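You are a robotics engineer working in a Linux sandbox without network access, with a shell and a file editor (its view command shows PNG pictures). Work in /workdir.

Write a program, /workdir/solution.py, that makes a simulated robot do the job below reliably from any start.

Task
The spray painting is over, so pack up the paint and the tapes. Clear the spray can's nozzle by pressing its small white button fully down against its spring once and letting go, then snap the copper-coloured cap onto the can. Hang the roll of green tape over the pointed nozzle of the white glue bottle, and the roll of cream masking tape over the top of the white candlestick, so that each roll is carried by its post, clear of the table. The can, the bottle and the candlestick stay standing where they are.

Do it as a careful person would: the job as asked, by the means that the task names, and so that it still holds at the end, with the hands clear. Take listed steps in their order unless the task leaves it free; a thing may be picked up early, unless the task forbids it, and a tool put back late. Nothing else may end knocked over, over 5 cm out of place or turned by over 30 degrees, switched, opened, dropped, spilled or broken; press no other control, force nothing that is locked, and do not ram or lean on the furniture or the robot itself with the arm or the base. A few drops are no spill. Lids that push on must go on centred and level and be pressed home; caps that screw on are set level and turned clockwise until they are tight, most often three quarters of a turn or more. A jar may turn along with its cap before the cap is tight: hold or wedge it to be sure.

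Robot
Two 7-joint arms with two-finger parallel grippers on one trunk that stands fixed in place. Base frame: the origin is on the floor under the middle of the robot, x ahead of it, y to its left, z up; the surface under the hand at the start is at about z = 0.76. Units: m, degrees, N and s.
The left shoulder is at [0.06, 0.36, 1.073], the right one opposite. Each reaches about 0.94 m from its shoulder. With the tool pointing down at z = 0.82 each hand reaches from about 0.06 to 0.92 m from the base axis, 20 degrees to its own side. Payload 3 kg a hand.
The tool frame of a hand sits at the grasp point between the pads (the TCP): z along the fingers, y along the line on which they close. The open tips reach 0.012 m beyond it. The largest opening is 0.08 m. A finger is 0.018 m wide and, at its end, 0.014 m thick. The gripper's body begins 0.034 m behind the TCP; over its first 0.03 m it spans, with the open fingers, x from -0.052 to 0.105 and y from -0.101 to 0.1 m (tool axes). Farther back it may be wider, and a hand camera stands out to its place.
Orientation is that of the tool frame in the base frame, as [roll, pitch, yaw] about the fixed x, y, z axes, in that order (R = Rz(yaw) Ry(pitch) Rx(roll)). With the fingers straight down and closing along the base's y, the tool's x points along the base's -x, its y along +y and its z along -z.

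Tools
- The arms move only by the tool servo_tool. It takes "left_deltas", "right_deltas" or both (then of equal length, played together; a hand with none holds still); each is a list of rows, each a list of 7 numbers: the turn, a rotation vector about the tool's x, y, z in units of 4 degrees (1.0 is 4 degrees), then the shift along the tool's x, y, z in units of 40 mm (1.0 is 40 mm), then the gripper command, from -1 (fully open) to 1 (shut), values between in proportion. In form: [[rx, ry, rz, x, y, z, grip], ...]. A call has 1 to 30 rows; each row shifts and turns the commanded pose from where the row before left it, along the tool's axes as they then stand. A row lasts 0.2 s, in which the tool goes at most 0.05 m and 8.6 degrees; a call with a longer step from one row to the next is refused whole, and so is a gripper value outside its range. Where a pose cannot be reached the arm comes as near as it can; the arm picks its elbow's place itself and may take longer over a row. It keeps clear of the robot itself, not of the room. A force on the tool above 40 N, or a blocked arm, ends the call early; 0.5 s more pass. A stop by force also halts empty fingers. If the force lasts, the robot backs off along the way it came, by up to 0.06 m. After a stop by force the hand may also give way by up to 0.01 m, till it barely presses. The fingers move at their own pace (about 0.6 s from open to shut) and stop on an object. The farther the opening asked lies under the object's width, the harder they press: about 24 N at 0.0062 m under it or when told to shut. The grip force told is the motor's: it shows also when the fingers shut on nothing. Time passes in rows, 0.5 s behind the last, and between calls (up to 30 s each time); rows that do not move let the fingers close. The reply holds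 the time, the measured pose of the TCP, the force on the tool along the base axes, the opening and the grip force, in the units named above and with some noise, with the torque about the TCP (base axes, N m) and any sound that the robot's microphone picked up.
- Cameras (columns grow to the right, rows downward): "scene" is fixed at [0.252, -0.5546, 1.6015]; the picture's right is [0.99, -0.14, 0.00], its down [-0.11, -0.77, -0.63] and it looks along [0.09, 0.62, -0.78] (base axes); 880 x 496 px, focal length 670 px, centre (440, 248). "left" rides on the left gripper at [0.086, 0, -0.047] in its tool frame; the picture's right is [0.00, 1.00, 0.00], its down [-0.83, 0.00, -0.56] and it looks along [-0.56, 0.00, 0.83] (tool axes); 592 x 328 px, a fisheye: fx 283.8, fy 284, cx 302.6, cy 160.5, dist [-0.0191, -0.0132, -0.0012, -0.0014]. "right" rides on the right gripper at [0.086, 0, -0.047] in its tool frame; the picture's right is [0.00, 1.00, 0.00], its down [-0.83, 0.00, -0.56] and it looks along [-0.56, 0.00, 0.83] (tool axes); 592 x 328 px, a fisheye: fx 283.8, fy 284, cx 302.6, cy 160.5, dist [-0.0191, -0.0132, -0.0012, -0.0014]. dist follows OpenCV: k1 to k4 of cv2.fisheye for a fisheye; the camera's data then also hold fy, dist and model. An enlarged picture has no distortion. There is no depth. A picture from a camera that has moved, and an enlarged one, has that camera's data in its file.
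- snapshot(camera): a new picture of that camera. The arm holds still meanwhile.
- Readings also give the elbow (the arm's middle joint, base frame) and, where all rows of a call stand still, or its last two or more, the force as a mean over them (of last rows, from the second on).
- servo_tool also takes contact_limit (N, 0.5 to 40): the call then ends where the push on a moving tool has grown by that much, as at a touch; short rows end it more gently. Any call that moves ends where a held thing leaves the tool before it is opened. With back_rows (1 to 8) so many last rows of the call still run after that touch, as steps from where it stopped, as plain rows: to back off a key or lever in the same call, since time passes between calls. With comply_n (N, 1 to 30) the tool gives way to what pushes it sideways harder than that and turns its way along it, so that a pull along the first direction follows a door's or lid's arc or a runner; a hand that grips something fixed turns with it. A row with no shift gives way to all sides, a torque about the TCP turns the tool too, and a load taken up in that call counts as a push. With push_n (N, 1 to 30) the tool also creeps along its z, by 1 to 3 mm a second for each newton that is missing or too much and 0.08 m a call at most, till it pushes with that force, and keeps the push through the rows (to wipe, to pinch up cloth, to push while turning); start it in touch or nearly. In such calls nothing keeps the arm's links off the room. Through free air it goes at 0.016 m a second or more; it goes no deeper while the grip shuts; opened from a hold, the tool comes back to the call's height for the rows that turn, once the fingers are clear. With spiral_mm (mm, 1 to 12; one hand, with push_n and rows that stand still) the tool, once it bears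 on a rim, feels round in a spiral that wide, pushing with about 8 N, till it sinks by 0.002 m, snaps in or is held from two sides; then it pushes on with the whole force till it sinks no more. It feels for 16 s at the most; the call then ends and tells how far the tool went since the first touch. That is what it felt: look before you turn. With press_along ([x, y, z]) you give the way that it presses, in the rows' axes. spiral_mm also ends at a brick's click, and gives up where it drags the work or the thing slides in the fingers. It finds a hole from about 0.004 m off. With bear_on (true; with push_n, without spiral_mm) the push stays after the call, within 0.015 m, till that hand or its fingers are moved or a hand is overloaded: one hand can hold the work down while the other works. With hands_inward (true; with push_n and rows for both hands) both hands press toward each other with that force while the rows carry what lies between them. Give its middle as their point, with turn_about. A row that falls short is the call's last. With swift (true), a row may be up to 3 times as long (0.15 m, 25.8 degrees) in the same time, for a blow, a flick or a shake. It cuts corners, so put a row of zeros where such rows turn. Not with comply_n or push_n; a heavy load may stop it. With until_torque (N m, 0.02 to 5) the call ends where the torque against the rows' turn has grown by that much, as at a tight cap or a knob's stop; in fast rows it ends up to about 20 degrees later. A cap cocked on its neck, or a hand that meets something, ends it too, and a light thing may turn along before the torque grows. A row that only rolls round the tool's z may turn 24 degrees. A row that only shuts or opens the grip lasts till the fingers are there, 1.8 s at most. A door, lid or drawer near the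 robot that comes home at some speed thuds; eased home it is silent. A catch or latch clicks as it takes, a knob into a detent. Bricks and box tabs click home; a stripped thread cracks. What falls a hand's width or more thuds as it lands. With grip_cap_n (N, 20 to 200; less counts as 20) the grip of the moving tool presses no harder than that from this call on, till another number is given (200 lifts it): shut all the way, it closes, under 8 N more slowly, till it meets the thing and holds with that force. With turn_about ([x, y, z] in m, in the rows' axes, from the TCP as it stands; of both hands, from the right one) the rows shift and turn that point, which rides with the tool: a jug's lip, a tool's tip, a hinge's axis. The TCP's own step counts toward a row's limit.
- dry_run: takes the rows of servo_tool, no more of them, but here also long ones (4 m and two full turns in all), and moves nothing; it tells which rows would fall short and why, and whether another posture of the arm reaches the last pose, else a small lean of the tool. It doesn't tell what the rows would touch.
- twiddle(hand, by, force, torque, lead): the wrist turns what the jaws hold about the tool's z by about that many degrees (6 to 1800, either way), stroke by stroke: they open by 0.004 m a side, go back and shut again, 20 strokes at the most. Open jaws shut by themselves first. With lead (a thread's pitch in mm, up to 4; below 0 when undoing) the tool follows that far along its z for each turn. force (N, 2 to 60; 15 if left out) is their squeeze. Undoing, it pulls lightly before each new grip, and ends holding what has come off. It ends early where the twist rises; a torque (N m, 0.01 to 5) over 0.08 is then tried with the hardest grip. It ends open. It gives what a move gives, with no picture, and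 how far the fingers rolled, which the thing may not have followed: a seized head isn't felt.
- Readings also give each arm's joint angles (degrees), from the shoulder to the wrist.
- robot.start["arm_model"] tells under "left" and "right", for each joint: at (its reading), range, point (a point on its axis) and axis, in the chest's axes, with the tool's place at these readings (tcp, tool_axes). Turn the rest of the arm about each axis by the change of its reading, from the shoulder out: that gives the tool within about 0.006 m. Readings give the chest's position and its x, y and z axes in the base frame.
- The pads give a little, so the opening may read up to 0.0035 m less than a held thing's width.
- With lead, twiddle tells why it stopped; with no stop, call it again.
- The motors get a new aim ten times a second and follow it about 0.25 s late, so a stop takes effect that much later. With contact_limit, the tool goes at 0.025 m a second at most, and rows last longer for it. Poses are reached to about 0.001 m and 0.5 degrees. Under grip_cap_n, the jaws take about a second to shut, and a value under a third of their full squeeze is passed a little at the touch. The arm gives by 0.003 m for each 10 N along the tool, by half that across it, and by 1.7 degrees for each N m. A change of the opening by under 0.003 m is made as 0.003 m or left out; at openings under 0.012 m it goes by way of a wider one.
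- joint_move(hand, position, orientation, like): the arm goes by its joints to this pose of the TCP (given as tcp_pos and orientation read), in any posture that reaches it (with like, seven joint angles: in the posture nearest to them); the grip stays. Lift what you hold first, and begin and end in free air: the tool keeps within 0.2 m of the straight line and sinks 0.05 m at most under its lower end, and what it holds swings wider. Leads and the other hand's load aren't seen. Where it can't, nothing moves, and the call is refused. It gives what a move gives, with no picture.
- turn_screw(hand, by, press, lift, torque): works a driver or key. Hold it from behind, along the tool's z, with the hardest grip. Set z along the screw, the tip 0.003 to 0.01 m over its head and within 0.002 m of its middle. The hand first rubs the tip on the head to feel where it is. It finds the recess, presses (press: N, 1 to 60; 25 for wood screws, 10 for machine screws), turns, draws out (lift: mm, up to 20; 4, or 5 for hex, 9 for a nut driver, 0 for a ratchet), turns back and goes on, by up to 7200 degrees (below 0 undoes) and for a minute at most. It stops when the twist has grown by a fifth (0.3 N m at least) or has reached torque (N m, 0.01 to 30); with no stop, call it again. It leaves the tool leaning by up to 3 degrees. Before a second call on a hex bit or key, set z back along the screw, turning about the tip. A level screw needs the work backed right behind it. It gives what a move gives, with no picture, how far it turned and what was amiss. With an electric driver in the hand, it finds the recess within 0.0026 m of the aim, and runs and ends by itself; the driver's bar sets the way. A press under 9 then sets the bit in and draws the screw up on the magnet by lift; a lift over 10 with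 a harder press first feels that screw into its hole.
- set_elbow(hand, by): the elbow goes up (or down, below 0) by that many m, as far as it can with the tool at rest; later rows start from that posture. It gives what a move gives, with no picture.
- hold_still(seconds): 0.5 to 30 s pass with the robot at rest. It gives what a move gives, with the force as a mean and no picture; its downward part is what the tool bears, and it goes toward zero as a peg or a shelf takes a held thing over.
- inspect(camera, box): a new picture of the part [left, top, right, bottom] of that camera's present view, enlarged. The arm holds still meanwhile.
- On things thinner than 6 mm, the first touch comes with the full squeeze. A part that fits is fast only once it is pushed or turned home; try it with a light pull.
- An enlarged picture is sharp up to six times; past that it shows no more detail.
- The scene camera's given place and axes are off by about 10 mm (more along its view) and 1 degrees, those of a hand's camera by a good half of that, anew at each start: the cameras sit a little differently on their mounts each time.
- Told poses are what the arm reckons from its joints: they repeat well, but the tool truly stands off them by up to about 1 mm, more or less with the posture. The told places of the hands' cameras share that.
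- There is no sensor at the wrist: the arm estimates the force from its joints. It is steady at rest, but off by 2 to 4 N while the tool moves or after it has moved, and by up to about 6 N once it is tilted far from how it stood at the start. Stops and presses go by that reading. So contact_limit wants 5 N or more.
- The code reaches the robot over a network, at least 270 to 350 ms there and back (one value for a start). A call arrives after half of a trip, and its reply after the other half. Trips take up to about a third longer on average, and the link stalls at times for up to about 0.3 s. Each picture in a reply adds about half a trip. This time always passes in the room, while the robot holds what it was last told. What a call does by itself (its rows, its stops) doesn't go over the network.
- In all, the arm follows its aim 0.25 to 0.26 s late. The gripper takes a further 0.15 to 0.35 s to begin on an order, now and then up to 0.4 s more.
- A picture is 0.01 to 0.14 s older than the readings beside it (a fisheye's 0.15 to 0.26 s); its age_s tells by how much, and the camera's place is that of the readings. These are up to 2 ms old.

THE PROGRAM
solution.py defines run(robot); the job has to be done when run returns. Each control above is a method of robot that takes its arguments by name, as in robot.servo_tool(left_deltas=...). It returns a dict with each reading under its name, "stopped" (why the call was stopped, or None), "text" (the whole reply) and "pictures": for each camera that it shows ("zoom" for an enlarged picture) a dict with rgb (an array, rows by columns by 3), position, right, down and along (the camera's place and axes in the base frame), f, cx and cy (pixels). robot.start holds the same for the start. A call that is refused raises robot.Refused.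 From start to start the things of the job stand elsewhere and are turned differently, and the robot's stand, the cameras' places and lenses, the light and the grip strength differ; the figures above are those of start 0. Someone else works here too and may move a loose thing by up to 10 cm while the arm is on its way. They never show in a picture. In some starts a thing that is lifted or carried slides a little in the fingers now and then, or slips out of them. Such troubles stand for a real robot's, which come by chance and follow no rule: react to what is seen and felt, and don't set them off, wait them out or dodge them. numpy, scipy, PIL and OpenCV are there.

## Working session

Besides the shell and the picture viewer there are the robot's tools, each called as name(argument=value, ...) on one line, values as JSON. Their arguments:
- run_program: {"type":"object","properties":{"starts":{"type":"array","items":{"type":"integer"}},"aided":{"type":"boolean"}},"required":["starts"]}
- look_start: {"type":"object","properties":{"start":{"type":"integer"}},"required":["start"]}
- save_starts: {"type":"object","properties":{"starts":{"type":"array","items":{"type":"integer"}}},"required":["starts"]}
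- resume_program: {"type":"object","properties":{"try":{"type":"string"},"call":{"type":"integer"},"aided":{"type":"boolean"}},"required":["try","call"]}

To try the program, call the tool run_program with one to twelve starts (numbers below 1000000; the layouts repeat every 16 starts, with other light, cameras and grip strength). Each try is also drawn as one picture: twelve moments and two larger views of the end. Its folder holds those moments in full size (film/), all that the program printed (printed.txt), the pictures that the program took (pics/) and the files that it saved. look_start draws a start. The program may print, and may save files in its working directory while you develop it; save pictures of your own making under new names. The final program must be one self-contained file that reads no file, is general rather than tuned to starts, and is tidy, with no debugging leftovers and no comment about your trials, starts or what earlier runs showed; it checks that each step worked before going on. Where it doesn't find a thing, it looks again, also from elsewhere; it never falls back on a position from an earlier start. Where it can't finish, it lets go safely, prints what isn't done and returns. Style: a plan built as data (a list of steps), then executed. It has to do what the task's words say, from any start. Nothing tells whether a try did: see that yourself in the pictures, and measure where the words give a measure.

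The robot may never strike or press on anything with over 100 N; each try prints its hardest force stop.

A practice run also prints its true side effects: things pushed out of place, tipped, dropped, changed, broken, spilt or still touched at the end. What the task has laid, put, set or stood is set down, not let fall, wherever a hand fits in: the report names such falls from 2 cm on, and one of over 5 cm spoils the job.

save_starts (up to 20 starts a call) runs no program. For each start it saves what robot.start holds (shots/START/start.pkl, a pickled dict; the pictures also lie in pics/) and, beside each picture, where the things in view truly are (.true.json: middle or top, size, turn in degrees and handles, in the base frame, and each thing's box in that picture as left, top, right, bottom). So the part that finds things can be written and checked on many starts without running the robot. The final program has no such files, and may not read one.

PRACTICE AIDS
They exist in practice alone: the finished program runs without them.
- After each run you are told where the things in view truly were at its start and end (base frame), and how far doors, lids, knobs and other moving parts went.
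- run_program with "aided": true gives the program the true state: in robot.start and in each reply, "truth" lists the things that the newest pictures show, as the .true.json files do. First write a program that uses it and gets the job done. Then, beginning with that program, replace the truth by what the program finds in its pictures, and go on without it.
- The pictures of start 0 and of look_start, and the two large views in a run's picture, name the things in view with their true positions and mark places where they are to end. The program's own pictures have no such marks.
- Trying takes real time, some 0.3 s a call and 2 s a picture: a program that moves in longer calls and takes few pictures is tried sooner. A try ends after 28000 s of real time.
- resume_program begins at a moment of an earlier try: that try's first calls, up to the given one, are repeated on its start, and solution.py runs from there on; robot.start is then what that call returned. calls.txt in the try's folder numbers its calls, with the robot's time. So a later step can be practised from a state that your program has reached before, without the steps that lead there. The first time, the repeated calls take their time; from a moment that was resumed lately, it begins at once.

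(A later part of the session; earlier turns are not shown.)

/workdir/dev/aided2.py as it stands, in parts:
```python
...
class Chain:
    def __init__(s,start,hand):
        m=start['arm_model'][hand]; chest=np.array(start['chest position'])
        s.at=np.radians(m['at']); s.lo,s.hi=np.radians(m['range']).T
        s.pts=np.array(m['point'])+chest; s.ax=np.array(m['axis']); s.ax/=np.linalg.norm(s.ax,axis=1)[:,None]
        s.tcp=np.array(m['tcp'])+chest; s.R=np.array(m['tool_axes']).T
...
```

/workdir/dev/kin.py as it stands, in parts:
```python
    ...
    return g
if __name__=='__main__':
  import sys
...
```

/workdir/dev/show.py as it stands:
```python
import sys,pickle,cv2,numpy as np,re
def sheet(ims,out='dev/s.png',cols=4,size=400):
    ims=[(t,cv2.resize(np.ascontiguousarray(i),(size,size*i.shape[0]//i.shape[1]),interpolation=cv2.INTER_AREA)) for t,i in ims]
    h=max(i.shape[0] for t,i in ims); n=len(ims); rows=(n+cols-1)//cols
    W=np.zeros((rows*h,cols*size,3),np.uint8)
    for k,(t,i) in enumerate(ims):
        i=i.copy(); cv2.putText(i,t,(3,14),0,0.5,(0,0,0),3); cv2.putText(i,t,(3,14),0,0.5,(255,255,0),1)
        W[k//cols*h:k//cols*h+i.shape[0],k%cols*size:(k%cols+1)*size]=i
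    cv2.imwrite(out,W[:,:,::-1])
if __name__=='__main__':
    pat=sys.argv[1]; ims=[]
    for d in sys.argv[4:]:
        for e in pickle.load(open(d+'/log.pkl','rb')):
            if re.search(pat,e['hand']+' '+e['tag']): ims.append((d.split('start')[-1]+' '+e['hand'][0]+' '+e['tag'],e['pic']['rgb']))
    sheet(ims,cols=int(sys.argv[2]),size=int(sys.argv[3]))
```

```bash
cd /workdir; for s in 4 10 12 14; do echo == $s; grep DROP runs/008_start$s/dbg.txt | sed "s/'name': 'spray can cap', //; s/'size'.*'yaw'/yaw/"| cut -c1-150; done; python3 dev/show.py 'drop0.(16|12|24)' 5 320 runs/008_start*
```

```text
== 4
DROP 0.04 [ 0.4   -0.01   0.794] {'centre': [0.387, -0.014, 0.777], yaw: -90.0, 'tilt': 0, 'foot_top_z': [0.76, 0.794]}
DROP 0.08 [ 0.387 -0.014  0.794] {'centre': [0.379, -0.011, 0.777], yaw: -90.0, 'tilt': 0, 'foot_top_z': [0.76, 0.794]}
DROP 0.12 [ 0.379 -0.011  0.794] {'centre': [0.445, 0.039, 0.777], yaw: -13.0, 'tilt': 180, 'foot_top_z': [0.76, 0.794]}
== 10
DROP 0.04 [ 0.4   -0.01   0.794] {'centre': [0.402, -0.008, 0.777], yaw: -90.0, 'tilt': 0, 'foot_top_z': [0.76, 0.794]}
DROP 0.08 [ 0.402 -0.008  0.794] {'centre': [0.406, -0.01, 0.777], yaw: -90.0, 'tilt': 0, 'foot_top_z': [0.76, 0.794]}
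DROP 0.12 [ 0.406 -0.01   0.794] {'centre': [0.399, -0.016, 0.777], yaw: -90.0, 'tilt': 0, 'foot_top_z': [0.76, 0.794]}
DROP 0.16 [ 0.399 -0.016  0.794] {'centre': [0.399, -0.016, 0.777], yaw: -90.0, 'tilt': 0, 'foot_top_z': [0.76, 0.794]}
DROP 0.2 [ 0.399 -0.016  0.794] {'centre': [0.399, -0.016, 0.777], yaw: -90.0, 'tilt': 0, 'foot_top_z': [0.76, 0.794]}
DROP 0.2 [ 0.399 -0.016  0.794] {'centre': [0.399, -0.016, 0.777], yaw: -90.0, 'tilt': 0, 'foot_top_z': [0.76, 0.794]}
DROP 0.2 [ 0.399 -0.016  0.794] {'centre': [0.399, -0.016, 0.777], yaw: -90.0, 'tilt': 0, 'foot_top_z': [0.76, 0.794]}
DROP 0.24 [ 0.399 -0.016  0.794] {'centre': [0.399, -0.016, 0.777], yaw: -90.0, 'tilt': 0, 'foot_top_z': [0.76, 0.794]}
DROP 0.24 [ 0.399 -0.016  0.794] {'centre': [0.399, -0.016, 0.777], yaw: -90.0, 'tilt': 0, 'foot_top_z': [0.76, 0.794]}
DROP 0.24 [ 0.399 -0.016  0.794] {'centre': [0.399, -0.016, 0.777], yaw: -90.0, 'tilt': 0, 'foot_top_z': [0.76, 0.794]}
== 12
DROP 0.04 [ 0.35  -0.06   0.794] {'centre': [0.353, -0.069, 0.777], yaw: -90.0, 'tilt': 0, 'foot_top_z': [0.76, 0.794]}
DROP 0.08 [ 0.353 -0.069  0.794] {'centre': [0.347, -0.063, 0.777], yaw: -90.0, 'tilt': 0, 'foot_top_z': [0.76, 0.794]}
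DROP 0.12 [ 0.347 -0.063  0.794] {'centre': [0.353, -0.062, 0.777], yaw: -90.0, 'tilt': 0, 'foot_top_z': [0.76, 0.794]}
DROP 0.16 [ 0.353 -0.062  0.794] {'centre': [0.349, -0.068, 0.777], yaw: -90.0, 'tilt': 0, 'foot_top_z': [0.76, 0.794]}
DROP 0.2 [ 0.349 -0.068  0.794] {'centre': [0.35, -0.071, 0.777], yaw: -90.0, 'tilt': 0, 'foot_top_z': [0.76, 0.794]}
DROP 0.2 [ 0.35  -0.071  0.794] {'centre': [0.35, -0.071, 0.777], yaw: -90.0, 'tilt': 0, 'foot_top_z': [0.76, 0.794]}
DROP 0.2 [ 0.35  -0.071  0.794] {'centre': [0.35, -0.071, 0.777], yaw: -90.0, 'tilt': 0, 'foot_top_z': [0.76, 0.794]}
DROP 0.24 [ 0.35  -0.071  0.794] {'centre': [0.35, -0.071, 0.777], yaw: -90.0, 'tilt': 0, 'foot_top_z': [0.76, 0.794]}
DROP 0.24 [ 0.35  -0.071  0.794] {'centre': [0.35, -0.071, 0.777], yaw: -90.0, 'tilt': 0, 'foot_top_z': [0.76, 0.794]}
DROP 0.24 [ 0.35  -0.071  0.794] {'centre': [0.35, -0.071, 0.777], yaw: -90.0, 'tilt': 0, 'foot_top_z': [0.76, 0.794]}
== 14
DROP 0.04 [ 0.35  -0.01   0.794] {'centre': [0.352, -0.011, 0.777], yaw: -90.0, 'tilt': 0, 'foot_top_z': [0.76, 0.794]}
DROP 0.08 [ 0.352 -0.011  0.794] {'centre': [0.352, -0.011, 0.777], yaw: -90.0, 'tilt': 0, 'foot_top_z': [0.76, 0.794]}
DROP 0.12 [ 0.352 -0.011  0.794] {'centre': [0.352, -0.011, 0.777], yaw: -90.0, 'tilt': 0, 'foot_top_z': [0.76, 0.794]}
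DROP 0.16 [ 0.352 -0.011  0.794] {'centre': [0.352, -0.011, 0.777], yaw: -90.0, 'tilt': 0, 'foot_top_z': [0.76, 0.794]}
DROP 0.2 [ 0.352 -0.011  0.794] {'centre': [0.352, -0.011, 0.777], yaw: -90.0, 'tilt': 0, 'foot_top_z': [0.76, 0.794]}
DROP 0.2 [ 0.352 -0.011  0.794] {'centre': [0.352, -0.011, 0.777], yaw: -90.0, 'tilt': 0, 'foot_top_z': [0.76, 0.794]}
DROP 0.2 [ 0.352 -0.011  0.794] {'centre': [0.352, -0.011, 0.777], yaw: -90.0, 'tilt': 0, 'foot_top_z': [0.76, 0.794]}
DROP 0.24 [ 0.352 -0.011  0.794] {'centre': [0.352, -0.011, 0.777], yaw: -90.0, 'tilt': 0, 'foot_top_z': [0.76, 0.794]}
DROP 0.24 [ 0.352 -0.011  0.794] {'centre': [0.352, -0.011, 0.777], yaw: -90.0, 'tilt': 0, 'foot_top_z': [0.76, 0.794]}
DROP 0.24 [ 0.352 -0.011  0.794] {'centre': [0.398, -0.05, 0.777], yaw: 168.0, 'tilt': 180, 'foot_top_z': [0.76, 0.794]}
```

View /workdir/dev/s.png

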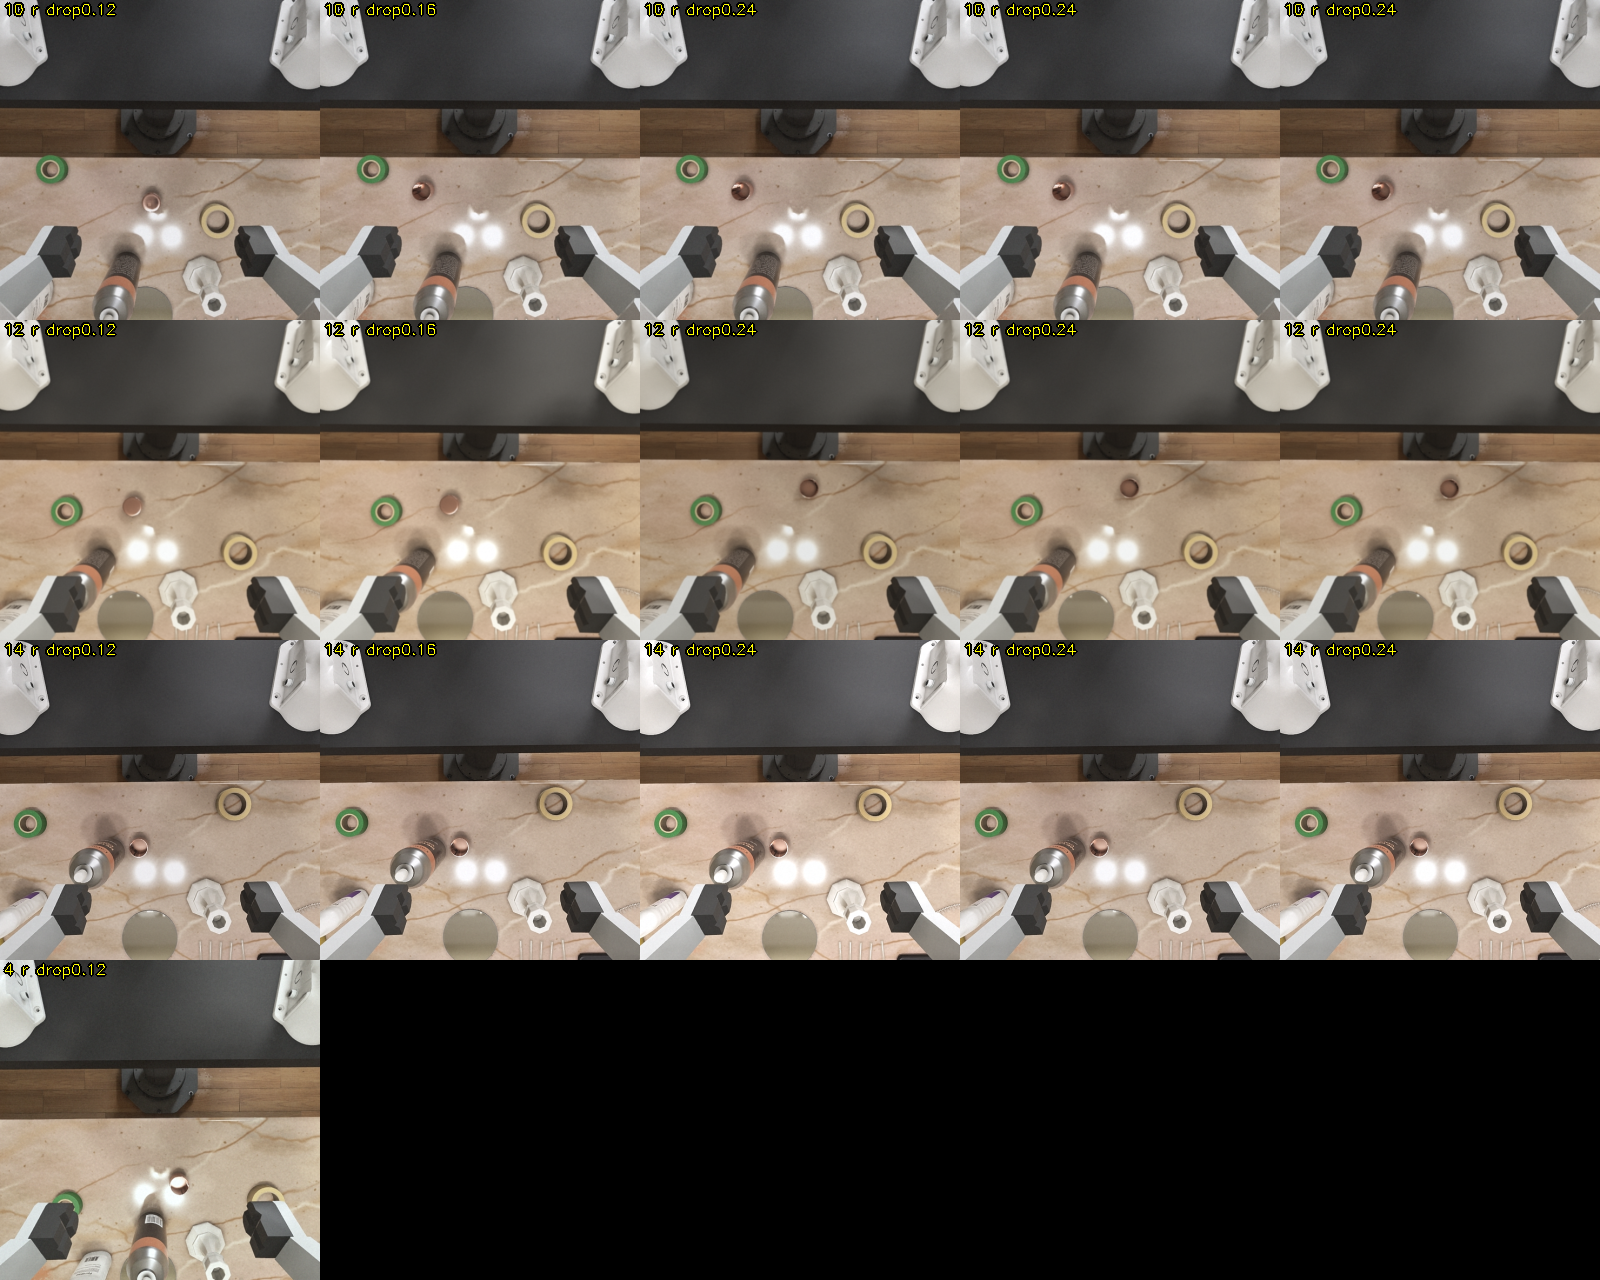

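```bash
cd /workdir; cat > dev/vis.py <<'E'
import numpy as np, cv2, pickle, glob, itertools
from scipy.spatial.transform import Rotation as Rot
from scipy.optimize import least_squares
UP=np.array([0,0,1.])
TABLE=0.76
class View:
    def __init__(s,pic,fix=np.zeros(6)):
        s.rgb=pic['rgb']; s.f=pic['f']; s.c=np.array([pic['cx'],pic['cy']])
        s.told=np.array(pic['position']),Rot.from_matrix(np.array([pic['right'],pic['down'],pic['along']]).T).as_matrix()
        s.correct(fix)
    def correct(s,fix):
        p,R=s.told; s.pos=p+R@fix[:3]; s.R=R@Rot.from_rotvec(fix[3:6]).as_matrix()
    def slopes(s,P):
        q=(P-s.pos)@s.R
        return q[...,:2]/np.maximum(q[...,2:],1e-3)
    def project(s,P): return s.slopes(P)*s.f+s.c-PIX
    def cast(s,slopes,z):
        d=np.c_[slopes,np.ones(len(slopes))]@s.R.T
        return s.pos+d*((z-s.pos[2])/d[:,2:])
    def clear(s,P):
        sl=s.slopes(P); uv=sl*s.f+s.c
        return (uv>2).all(-1)&(uv<len(s.rgb)-3).all(-1)&((sl[...,1]<0.2)|((abs(sl[...,0])<0.27)&(sl[...,1]<0.8)))
    def sample(s,img,P):
        uv=s.project(P).astype(np.float32)
        return cv2.remap(img,uv[...,0],uv[...,1],cv2.INTER_LINEAR,borderMode=cv2.BORDER_REPLICATE)
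PIX=0.5
def grid(x0,x1,y0,y1,step,z):
    x,y=np.meshgrid(np.arange(x0,x1,step),np.arange(y0,y1,step),indexing='ij')
    return np.dstack([x,y,np.full_like(x,z)])
def calibrate(views,free=True):
    fix=np.zeros(7); step=0.001
    for reach in (24,5):
        G=grid(0.2,0.85,-0.42,0.42,step,TABLE+fix[6])
        maps=[];ok=[]
        for v in views:
            v.correct(fix)
            g=np.log(v.sample(cv2.cvtColor(v.rgb,cv2.COLOR_RGB2GRAY).astype(np.float32),G)+10)
            maps.append(np.clip(cv2.GaussianBlur(g,(0,0),1.2)-cv2.GaussianBlur(g,(0,0),5),-0.06,0.06))
            ok.append(cv2.erode(v.clear(G).astype(np.uint8),np.ones((41,41),np.uint8),borderValue=0))
        pairs=[]; h=16; m=h+reach
        for i,j in itertools.combinations(range(len(views)),2):
            mask=np.zeros_like(ok[i]); mask[m:-m,m:-m]=(ok[i]&ok[j])[m:-m,m:-m]
            pts=cv2.goodFeaturesToTrack(maps[i],250,0.01,16,mask=mask,blockSize=9)
            a=[];b=[]
            for c,r in ([] if pts is None else pts[:,0].astype(int)):
                s=cv2.matchTemplate(maps[j][r-m:r+m+1,c-m:c+m+1],maps[i][r-h:r+h+1,c-h:c+h+1],cv2.TM_CCOEFF_NORMED)
                y,x=np.unravel_index(s.argmax(),s.shape)
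                if s[y,x]<0.75 or not(0<y<2*reach and 0<x<2*reach): continue
                sub=lambda l,c,r:(l-r)/(2*(l-2*c+r)-1e-9)
                d=np.array([y-reach+sub(*s[y-1:y+2,x]),x-reach+sub(*s[y,x-1:x+2]),0])*step
                a.append(G[r,c]); b.append(G[r,c]+d)
            if a: pairs.append((views[i],views[i].slopes(np.array(a)),views[j],views[j].slopes(np.array(b))))
        def res(p):
            for v in views: v.correct(p)
            z=TABLE+p[6]*free
            return np.concatenate([(v.cast(a,z)-w.cast(b,z))[:,:2].ravel() for v,a,w,b in pairs]+[p*0.02])
        for sc in(0.003,0.0005):
            fix=least_squares(res,fix,loss='cauchy',f_scale=sc,x_scale=0.01).x
    r=res(fix)[:-7].reshape(-1,2); e=np.linalg.norm(r,axis=1)
    return fix,len(e),np.median(e),(e<0.001).mean()
def load(d): return pickle.load(open(d+'/log.pkl','rb'))
if __name__=='__main__':
    import time
    np.set_printoptions(precision=2,suppress=True,linewidth=150)
    for d in sorted(glob.glob('runs/00[567]_*')):
        L=load(d)
        for h in('right','left'):
            t=time.time()
            vs=[View(e['pic']) for e in L if e['hand']==h and e['tag'].startswith('survey')]
            fix,n,med,fr=calibrate(vs)
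            print(d[5:],h[0],fix[:3]*1000,np.degrees(fix[3:6]),'h %.2f'%(fix[6]*1000),n,'%.2f %.2f'%(med*1000,fr),'%.1fs'%(time.time()-t))
E
python3 dev/vis.py
```

```text
005_start0 r [0. 0. 0.] [-0.  0.  0.] h 0.00 0 nan nan 1.0s
005_start0 l [0. 0. 0.] [0. 0. 0.] h 0.00 0 nan nan 1.0s
006_start0 r [0. 0. 0.] [-0.  0.  0.] h -0.00 0 nan nan 0.9s
006_start0 l [ -1.07   0.75 356.39] [-0.02 -0.52 -0.48] h -2.06 189 0.58 0.82 1.0s
006_start1 r [-0.  0.  0.] [0. 0. 0.] h 0.00 0 nan nan 3.4s
006_start1 l [0. 0. 0.] [ 0.  0. -0.] h 0.00 0 nan nan 0.9s
007_start10 r [0. 0. 0.] [0. 0. 0.] h 0.00 0 nan nan 0.9s
007_start10 l [0. 0. 0.] [0. 0. 0.] h 0.00 0 nan nan 1.0s
007_start11 r [ -0.64   0.32 123.73] [-0.07  0.   -0.19] h -1.13 1401 0.52 0.78 1.5s
007_start11 l [0. 0. 0.] [ 0.  0. -0.] h 0.00 0 nan nan 1.0s
007_start12 r [0. 0. 0.] [-0. -0.  0.] h -0.00 0 nan nan 0.9s
007_start12 l [ -0.68   0.44 262.25] [ 0.23  0.25 -0.09] h -0.57 430 0.74 0.68 1.1s
007_start13 r [-0.  0.  0.] [-0. -0.  0.] h 0.00 0 nan nan 1.0s
007_start13 l [ -0.92  -0.24 220.37] [-0.48 -0.65  0.81] h 0.37 683 0.70 0.71 1.3s
007_start2 r [  0.09  -0.48 268.7 ] [-0.09  0.61 -0.58] h 0.01 390 0.73 0.68 1.2s
007_start2 l [  1.64   1.31 128.2 ] [-0.34  0.55  0.24] h 0.15 1067 0.72 0.73 1.5s
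007_start3 r [  1.    -0.41 204.18] [0.16 0.31 0.39] h -0.38 1023 0.68 0.76 1.4s
007_start3 l [ -0.71  -0.84 331.34] [ 0.64  0.02 -1.68] h -0.27 432 0.67 0.74 1.2s
007_start4 r [0. 0. 0.] [-0.  0.  0.] h 0.00 0 nan nan 1.0s
007_start4 l [0. 0. 0.] [ 0. -0. -0.] h 0.00 0 nan nan 0.9s
007_start5 r [  1.14  -0.6  439.6 ] [ 0.06 -1.67  0.37] h -3.36 49 0.99 0.51 1.0s
007_start5 l [  0.26   0.81 230.85] [ 0.33 -0.85  1.84] h -1.08 613 0.74 0.64 1.2s
007_start6 r [0. 0. 0.] [ 0. -0.  0.] h 0.00 0 nan nan 0.9s
007_start6 l [ -0.28   0.59 203.42] [-0.29 -0.21  0.49] h 0.79 742 0.51 0.79 1.5s
007_start7 r [0. 0. 0.] [0. 0. 0.] h 0.00 0 nan nan 0.9s
007_start7 l [ -2.15   2.7  125.35] [ 0.16  0.25 -0.15] h 0.56 1303 0.66 0.77 1.3s
007_start8 r [ -1.43   0.75 381.78] [-0.16  0.93  0.85] h 0.06 158 1.15 0.39 0.9s
007_start8 l [  0.54   1.46 385.16] [ 0.34 -0.87  0.87] h -0.64 197 0.65 0.79 0.9s
007_start9 r [  0.59   0.84 368.93] [0.45 0.68 4.61] h 1.04 239 0.83 0.62 0.9s
007_start9 l [ -0.33   1.07 216.99] [-1.07 -0.32 -0.64] h 0.05 721 0.49 0.84 1.1s
numpy/_core/fromnumeric.py:3860: RuntimeWarning: Mean of empty slice.
  return _methods._mean(a, axis=axis, dtype=dtype,
numpy/_core/_methods.py:144: RuntimeWarning: invalid value encountered in scalar divide
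  ret = ret.dtype.type(ret / rcount)
/workdir/dev/vis.py:60: RuntimeWarning: Mean of empty slice.
  return fix,len(e),np.median(e),(e<0.001).mean()
```

```bash
cd /workdir; ls; ls dev runs; cat dev/kin.py; cat dev/vis.py
```

```text
dev
pics
runs
shots
solution.py
start0
dev:
aided.py
aided2.py
explore1.py
head.py
kin.py
s.png
s1.png
sheet.py
sheet0.png
sheet1.png
sheet2.png
sheet3.png
show.py
tab.py
vis.py

runs:
002_start0
003_start0
004_start0
005_start0
006_start0
006_start1
007_start10
007_start11
007_start12
007_start13
007_start2
007_start3
007_start4
007_start5
007_start6
007_start7
007_start8
007_start9
008_start10
008_start12
008_start14
008_start4
import numpy as np, pickle, json
from scipy.spatial.transform import Rotation as Rot
UP=np.array([0,0,1.])
def ori(yaw=0,tilt=0):
    return Rot.from_euler('z',yaw,degrees=True).as_matrix()@np.diag([-1.,1,-1])@Rot.from_euler('y',tilt,degrees=True).as_matrix()
REST=np.radians([10,-10,10,130,0,70,15])
class Chain:
    def __init__(s,start,hand):
        m=start['arm_model'][hand]; chest=np.array(start['chest position'])
        s.at=np.radians(m['at']); s.lo,s.hi=np.radians(m['range']).T
        s.pts=np.array(m['point'])+chest; s.ax=np.array(m['axis']); s.ax/=np.linalg.norm(s.ax,axis=1)[:,None]
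        s.tcp=np.array(m['tcp'])+chest; s.R=np.array(m['tool_axes']).T
    def fk(s,q):
        Rs=Rot.from_rotvec(s.ax*(q-s.at)[:,None]).as_matrix()
        R=np.eye(3); t=np.zeros(3); P=[];A=[]
        for Ri,p,a in zip(Rs,s.pts,s.ax):
            P.append(R@p+t); A.append(R@a)
            t=t+R@(p-Ri@p); R=R@Ri
        return R@s.tcp+t,R@s.R,np.array(P),np.array(A)
    def ik(s,p,R,q):
        for _ in range(40):
            p0,R0,P,A=s.fk(q)
            e=np.r_[p-p0,0.3*Rot.from_matrix(R@R0.T).as_rotvec()]
            if np.linalg.norm(e)<5e-4: return q
            J=np.vstack([np.cross(A,p0-P).T,0.3*A.T])
            dq=J.T@np.linalg.solve(J@J.T+1e-4*np.eye(6),e)
            q=q+dq*min(1,0.25/np.abs(dq).max())
        return None
    def margin(s,q): return np.degrees(np.minimum(q-s.lo,s.hi-q)).min()
HAND=np.array([[0,y,z,r] for y in(-.085,-.045,0,.045,.085) for z,r in((-.053,.021),(-.08,.027),(-.11,.027))]+
  [[0,s*y,z,.014] for s in(-1,1) for y,z in((.047,0),(.052,-.022))]+
  [[-.04,0,-.063,.028],[.09,0,-.067,.025],[.055,0,-.08,.015],[0,0,-.135,.052],[0,.05,-.135,.045],[0,-.05,-.135,.045],[0,0,-.19,.052],[0,0,-.25,.05]])
def balls(c,q):
    p,R,P,A=c.fk(q)
    b=[np.c_[HAND[:,:3]@R.T+p,HAND[:,3]]]
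    W,E=P[5],P[3]
    b.append([[*(W+(E-W)*f+A[5]*d),.055] for f in(0,.2,.4,.7) for d in(-.07,0,.07)])
    return np.vstack(b)
def gap(b,obs):
    g=1
    for x,y,r,top in obs:
        d=np.hypot(np.maximum(np.hypot(b[:,0]-x,b[:,1]-y)-r,0),np.maximum(b[:,2]-top,0))-b[:,3]
        g=min(g,d.min())
    return g
if __name__=='__main__':
  import sys
  name,hand,tilts=('insulating tape','right',[35,48]) if sys.argv[1]=='g' else ('masking tape','left',[55])
  side=1 if hand=='left' else -1
  for s in range(16):
    st=pickle.load(open(f'shots/{s}/start.pkl','rb')); th={}
    for c in ['scene','left','right']:
        for t in json.load(open(f'shots/{s}/pics/000_{c}.true.json'))['things']: th[t['name']]=np.array(t['centre'])
    c=Chain(st,hand); g=th[name]
    obs=[(*th['copper spray can'][:2],.033,.952),(*th['glue bottle'][:2],.033,.87),(*th['glue bottle'][:2],.015,.935),(*th['white candlestick'][:2],.045,.785),(*th['white candlestick'][:2],.022,.866)]
    for tilt in tilts:
      out=[]
      for yaw in range(-90,166,15):
        q=np.radians(st[hand+'_joint angles'])
        for f in np.linspace(0,1,6):
            q=c.ik(np.array([0.5,side*0.15,1.05]),ori(side*yaw*f,tilt),q) if q is not None else None
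        m=99;G=1
        for z in(1.02,.94,.86,.78):
            if q is None: break
            q=c.ik(np.array([g[0],g[1],z]),ori(side*yaw,tilt),q)
            if q is None: break
            m=min(m,c.margin(q)); G=min(G,gap(balls(c,q),obs))
        if q is not None and m>3 and G>0.005: out.append('%d:%d/%d'%(yaw,m,G*1000))
      print(s,g[:2],tilt,' '.join(out))
import numpy as np, cv2, pickle, glob, itertools
from scipy.spatial.transform import Rotation as Rot
from scipy.optimize import least_squares
UP=np.array([0,0,1.])
TABLE=0.76
class View:
    def __init__(s,pic,fix=np.zeros(6)):
        s.rgb=pic['rgb']; s.f=pic['f']; s.c=np.array([pic['cx'],pic['cy']])
        s.told=np.array(pic['position']),Rot.from_matrix(np.array([pic['right'],pic['down'],pic['along']]).T).as_matrix()
        s.correct(fix)
    def correct(s,fix):
        p,R=s.told; s.pos=p+R@fix[:3]; s.R=R@Rot.from_rotvec(fix[3:6]).as_matrix()
    def slopes(s,P):
        q=(P-s.pos)@s.R
        return q[...,:2]/np.maximum(q[...,2:],1e-3)
    def project(s,P): return s.slopes(P)*s.f+s.c-PIX
    def cast(s,slopes,z):
        d=np.c_[slopes,np.ones(len(slopes))]@s.R.T
        return s.pos+d*((z-s.pos[2])/d[:,2:])
    def clear(s,P):
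        sl=s.slopes(P); uv=sl*s.f+s.c
        return (uv>2).all(-1)&(uv<len(s.rgb)-3).all(-1)&((sl[...,1]<0.2)|((abs(sl[...,0])<0.27)&(sl[...,1]<0.8)))
    def sample(s,img,P):
        uv=s.project(P).astype(np.float32)
        return cv2.remap(img,uv[...,0],uv[...,1],cv2.INTER_LINEAR,borderMode=cv2.BORDER_REPLICATE)
PIX=0.5
def grid(x0,x1,y0,y1,step,z):
    x,y=np.meshgrid(np.arange(x0,x1,step),np.arange(y0,y1,step),indexing='ij')
    return np.dstack([x,y,np.full_like(x,z)])
def calibrate(views,free=True):
    fix=np.zeros(7); step=0.001
    for reach in (24,5):
        G=grid(0.2,0.85,-0.42,0.42,step,TABLE+fix[6])
        maps=[];ok=[]
        for v in views:
            v.correct(fix)
            g=np.log(v.sample(cv2.cvtColor(v.rgb,cv2.COLOR_RGB2GRAY).astype(np.float32),G)+10)
            maps.append(np.clip(cv2.GaussianBlur(g,(0,0),1.2)-cv2.GaussianBlur(g,(0,0),5),-0.06,0.06))
            ok.append(cv2.erode(v.clear(G).astype(np.uint8),np.ones((41,41),np.uint8),borderValue=0))
        pairs=[]; h=16; m=h+reach
        for i,j in itertools.combinations(range(len(views)),2):
            mask=np.zeros_like(ok[i]); mask[m:-m,m:-m]=(ok[i]&ok[j])[m:-m,m:-m]
            pts=cv2.goodFeaturesToTrack(maps[i],250,0.01,16,mask=mask,blockSize=9)
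            a=[];b=[]
            for c,r in ([] if pts is None else pts[:,0].astype(int)):
                s=cv2.matchTemplate(maps[j][r-m:r+m+1,c-m:c+m+1],maps[i][r-h:r+h+1,c-h:c+h+1],cv2.TM_CCOEFF_NORMED)
                y,x=np.unravel_index(s.argmax(),s.shape)
                if s[y,x]<0.75 or not(0<y<2*reach and 0<x<2*reach): continue
                sub=lambda l,c,r:(l-r)/(2*(l-2*c+r)-1e-9)
                d=np.array([y-reach+sub(*s[y-1:y+2,x]),x-reach+sub(*s[y,x-1:x+2]),0])*step
                a.append(G[r,c]); b.append(G[r,c]+d)
            if a: pairs.append((views[i],views[i].slopes(np.array(a)),views[j],views[j].slopes(np.array(b))))
        def res(p):
            for v in views: v.correct(p)
            z=TABLE+p[6]*free
            return np.concatenate([(v.cast(a,z)-w.cast(b,z))[:,:2].ravel() for v,a,w,b in pairs]+[p*0.02])
        for sc in(0.003,0.0005):
            fix=least_squares(res,fix,loss='cauchy',f_scale=sc,x_scale=0.01).x
    r=res(fix)[:-7].reshape(-1,2); e=np.linalg.norm(r,axis=1)
    return fix,len(e),np.median(e),(e<0.001).mean()
def load(d): return pickle.load(open(d+'/log.pkl','rb'))
if __name__=='__main__':
    import time
    np.set_printoptions(precision=2,suppress=True,linewidth=150)
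    for d in sorted(glob.glob('runs/00[567]_*')):
        L=load(d)
        for h in('right','left'):
            t=time.time()
            vs=[View(e['pic']) for e in L if e['hand']==h and e['tag'].startswith('survey')]
            fix,n,med,fr=calibrate(vs)
            print(d[5:],h[0],fix[:3]*1000,np.degrees(fix[3:6]),'h %.2f'%(fix[6]*1000),n,'%.2f %.2f'%(med*1000,fr),'%.1fs'%(time.time()-t))
```

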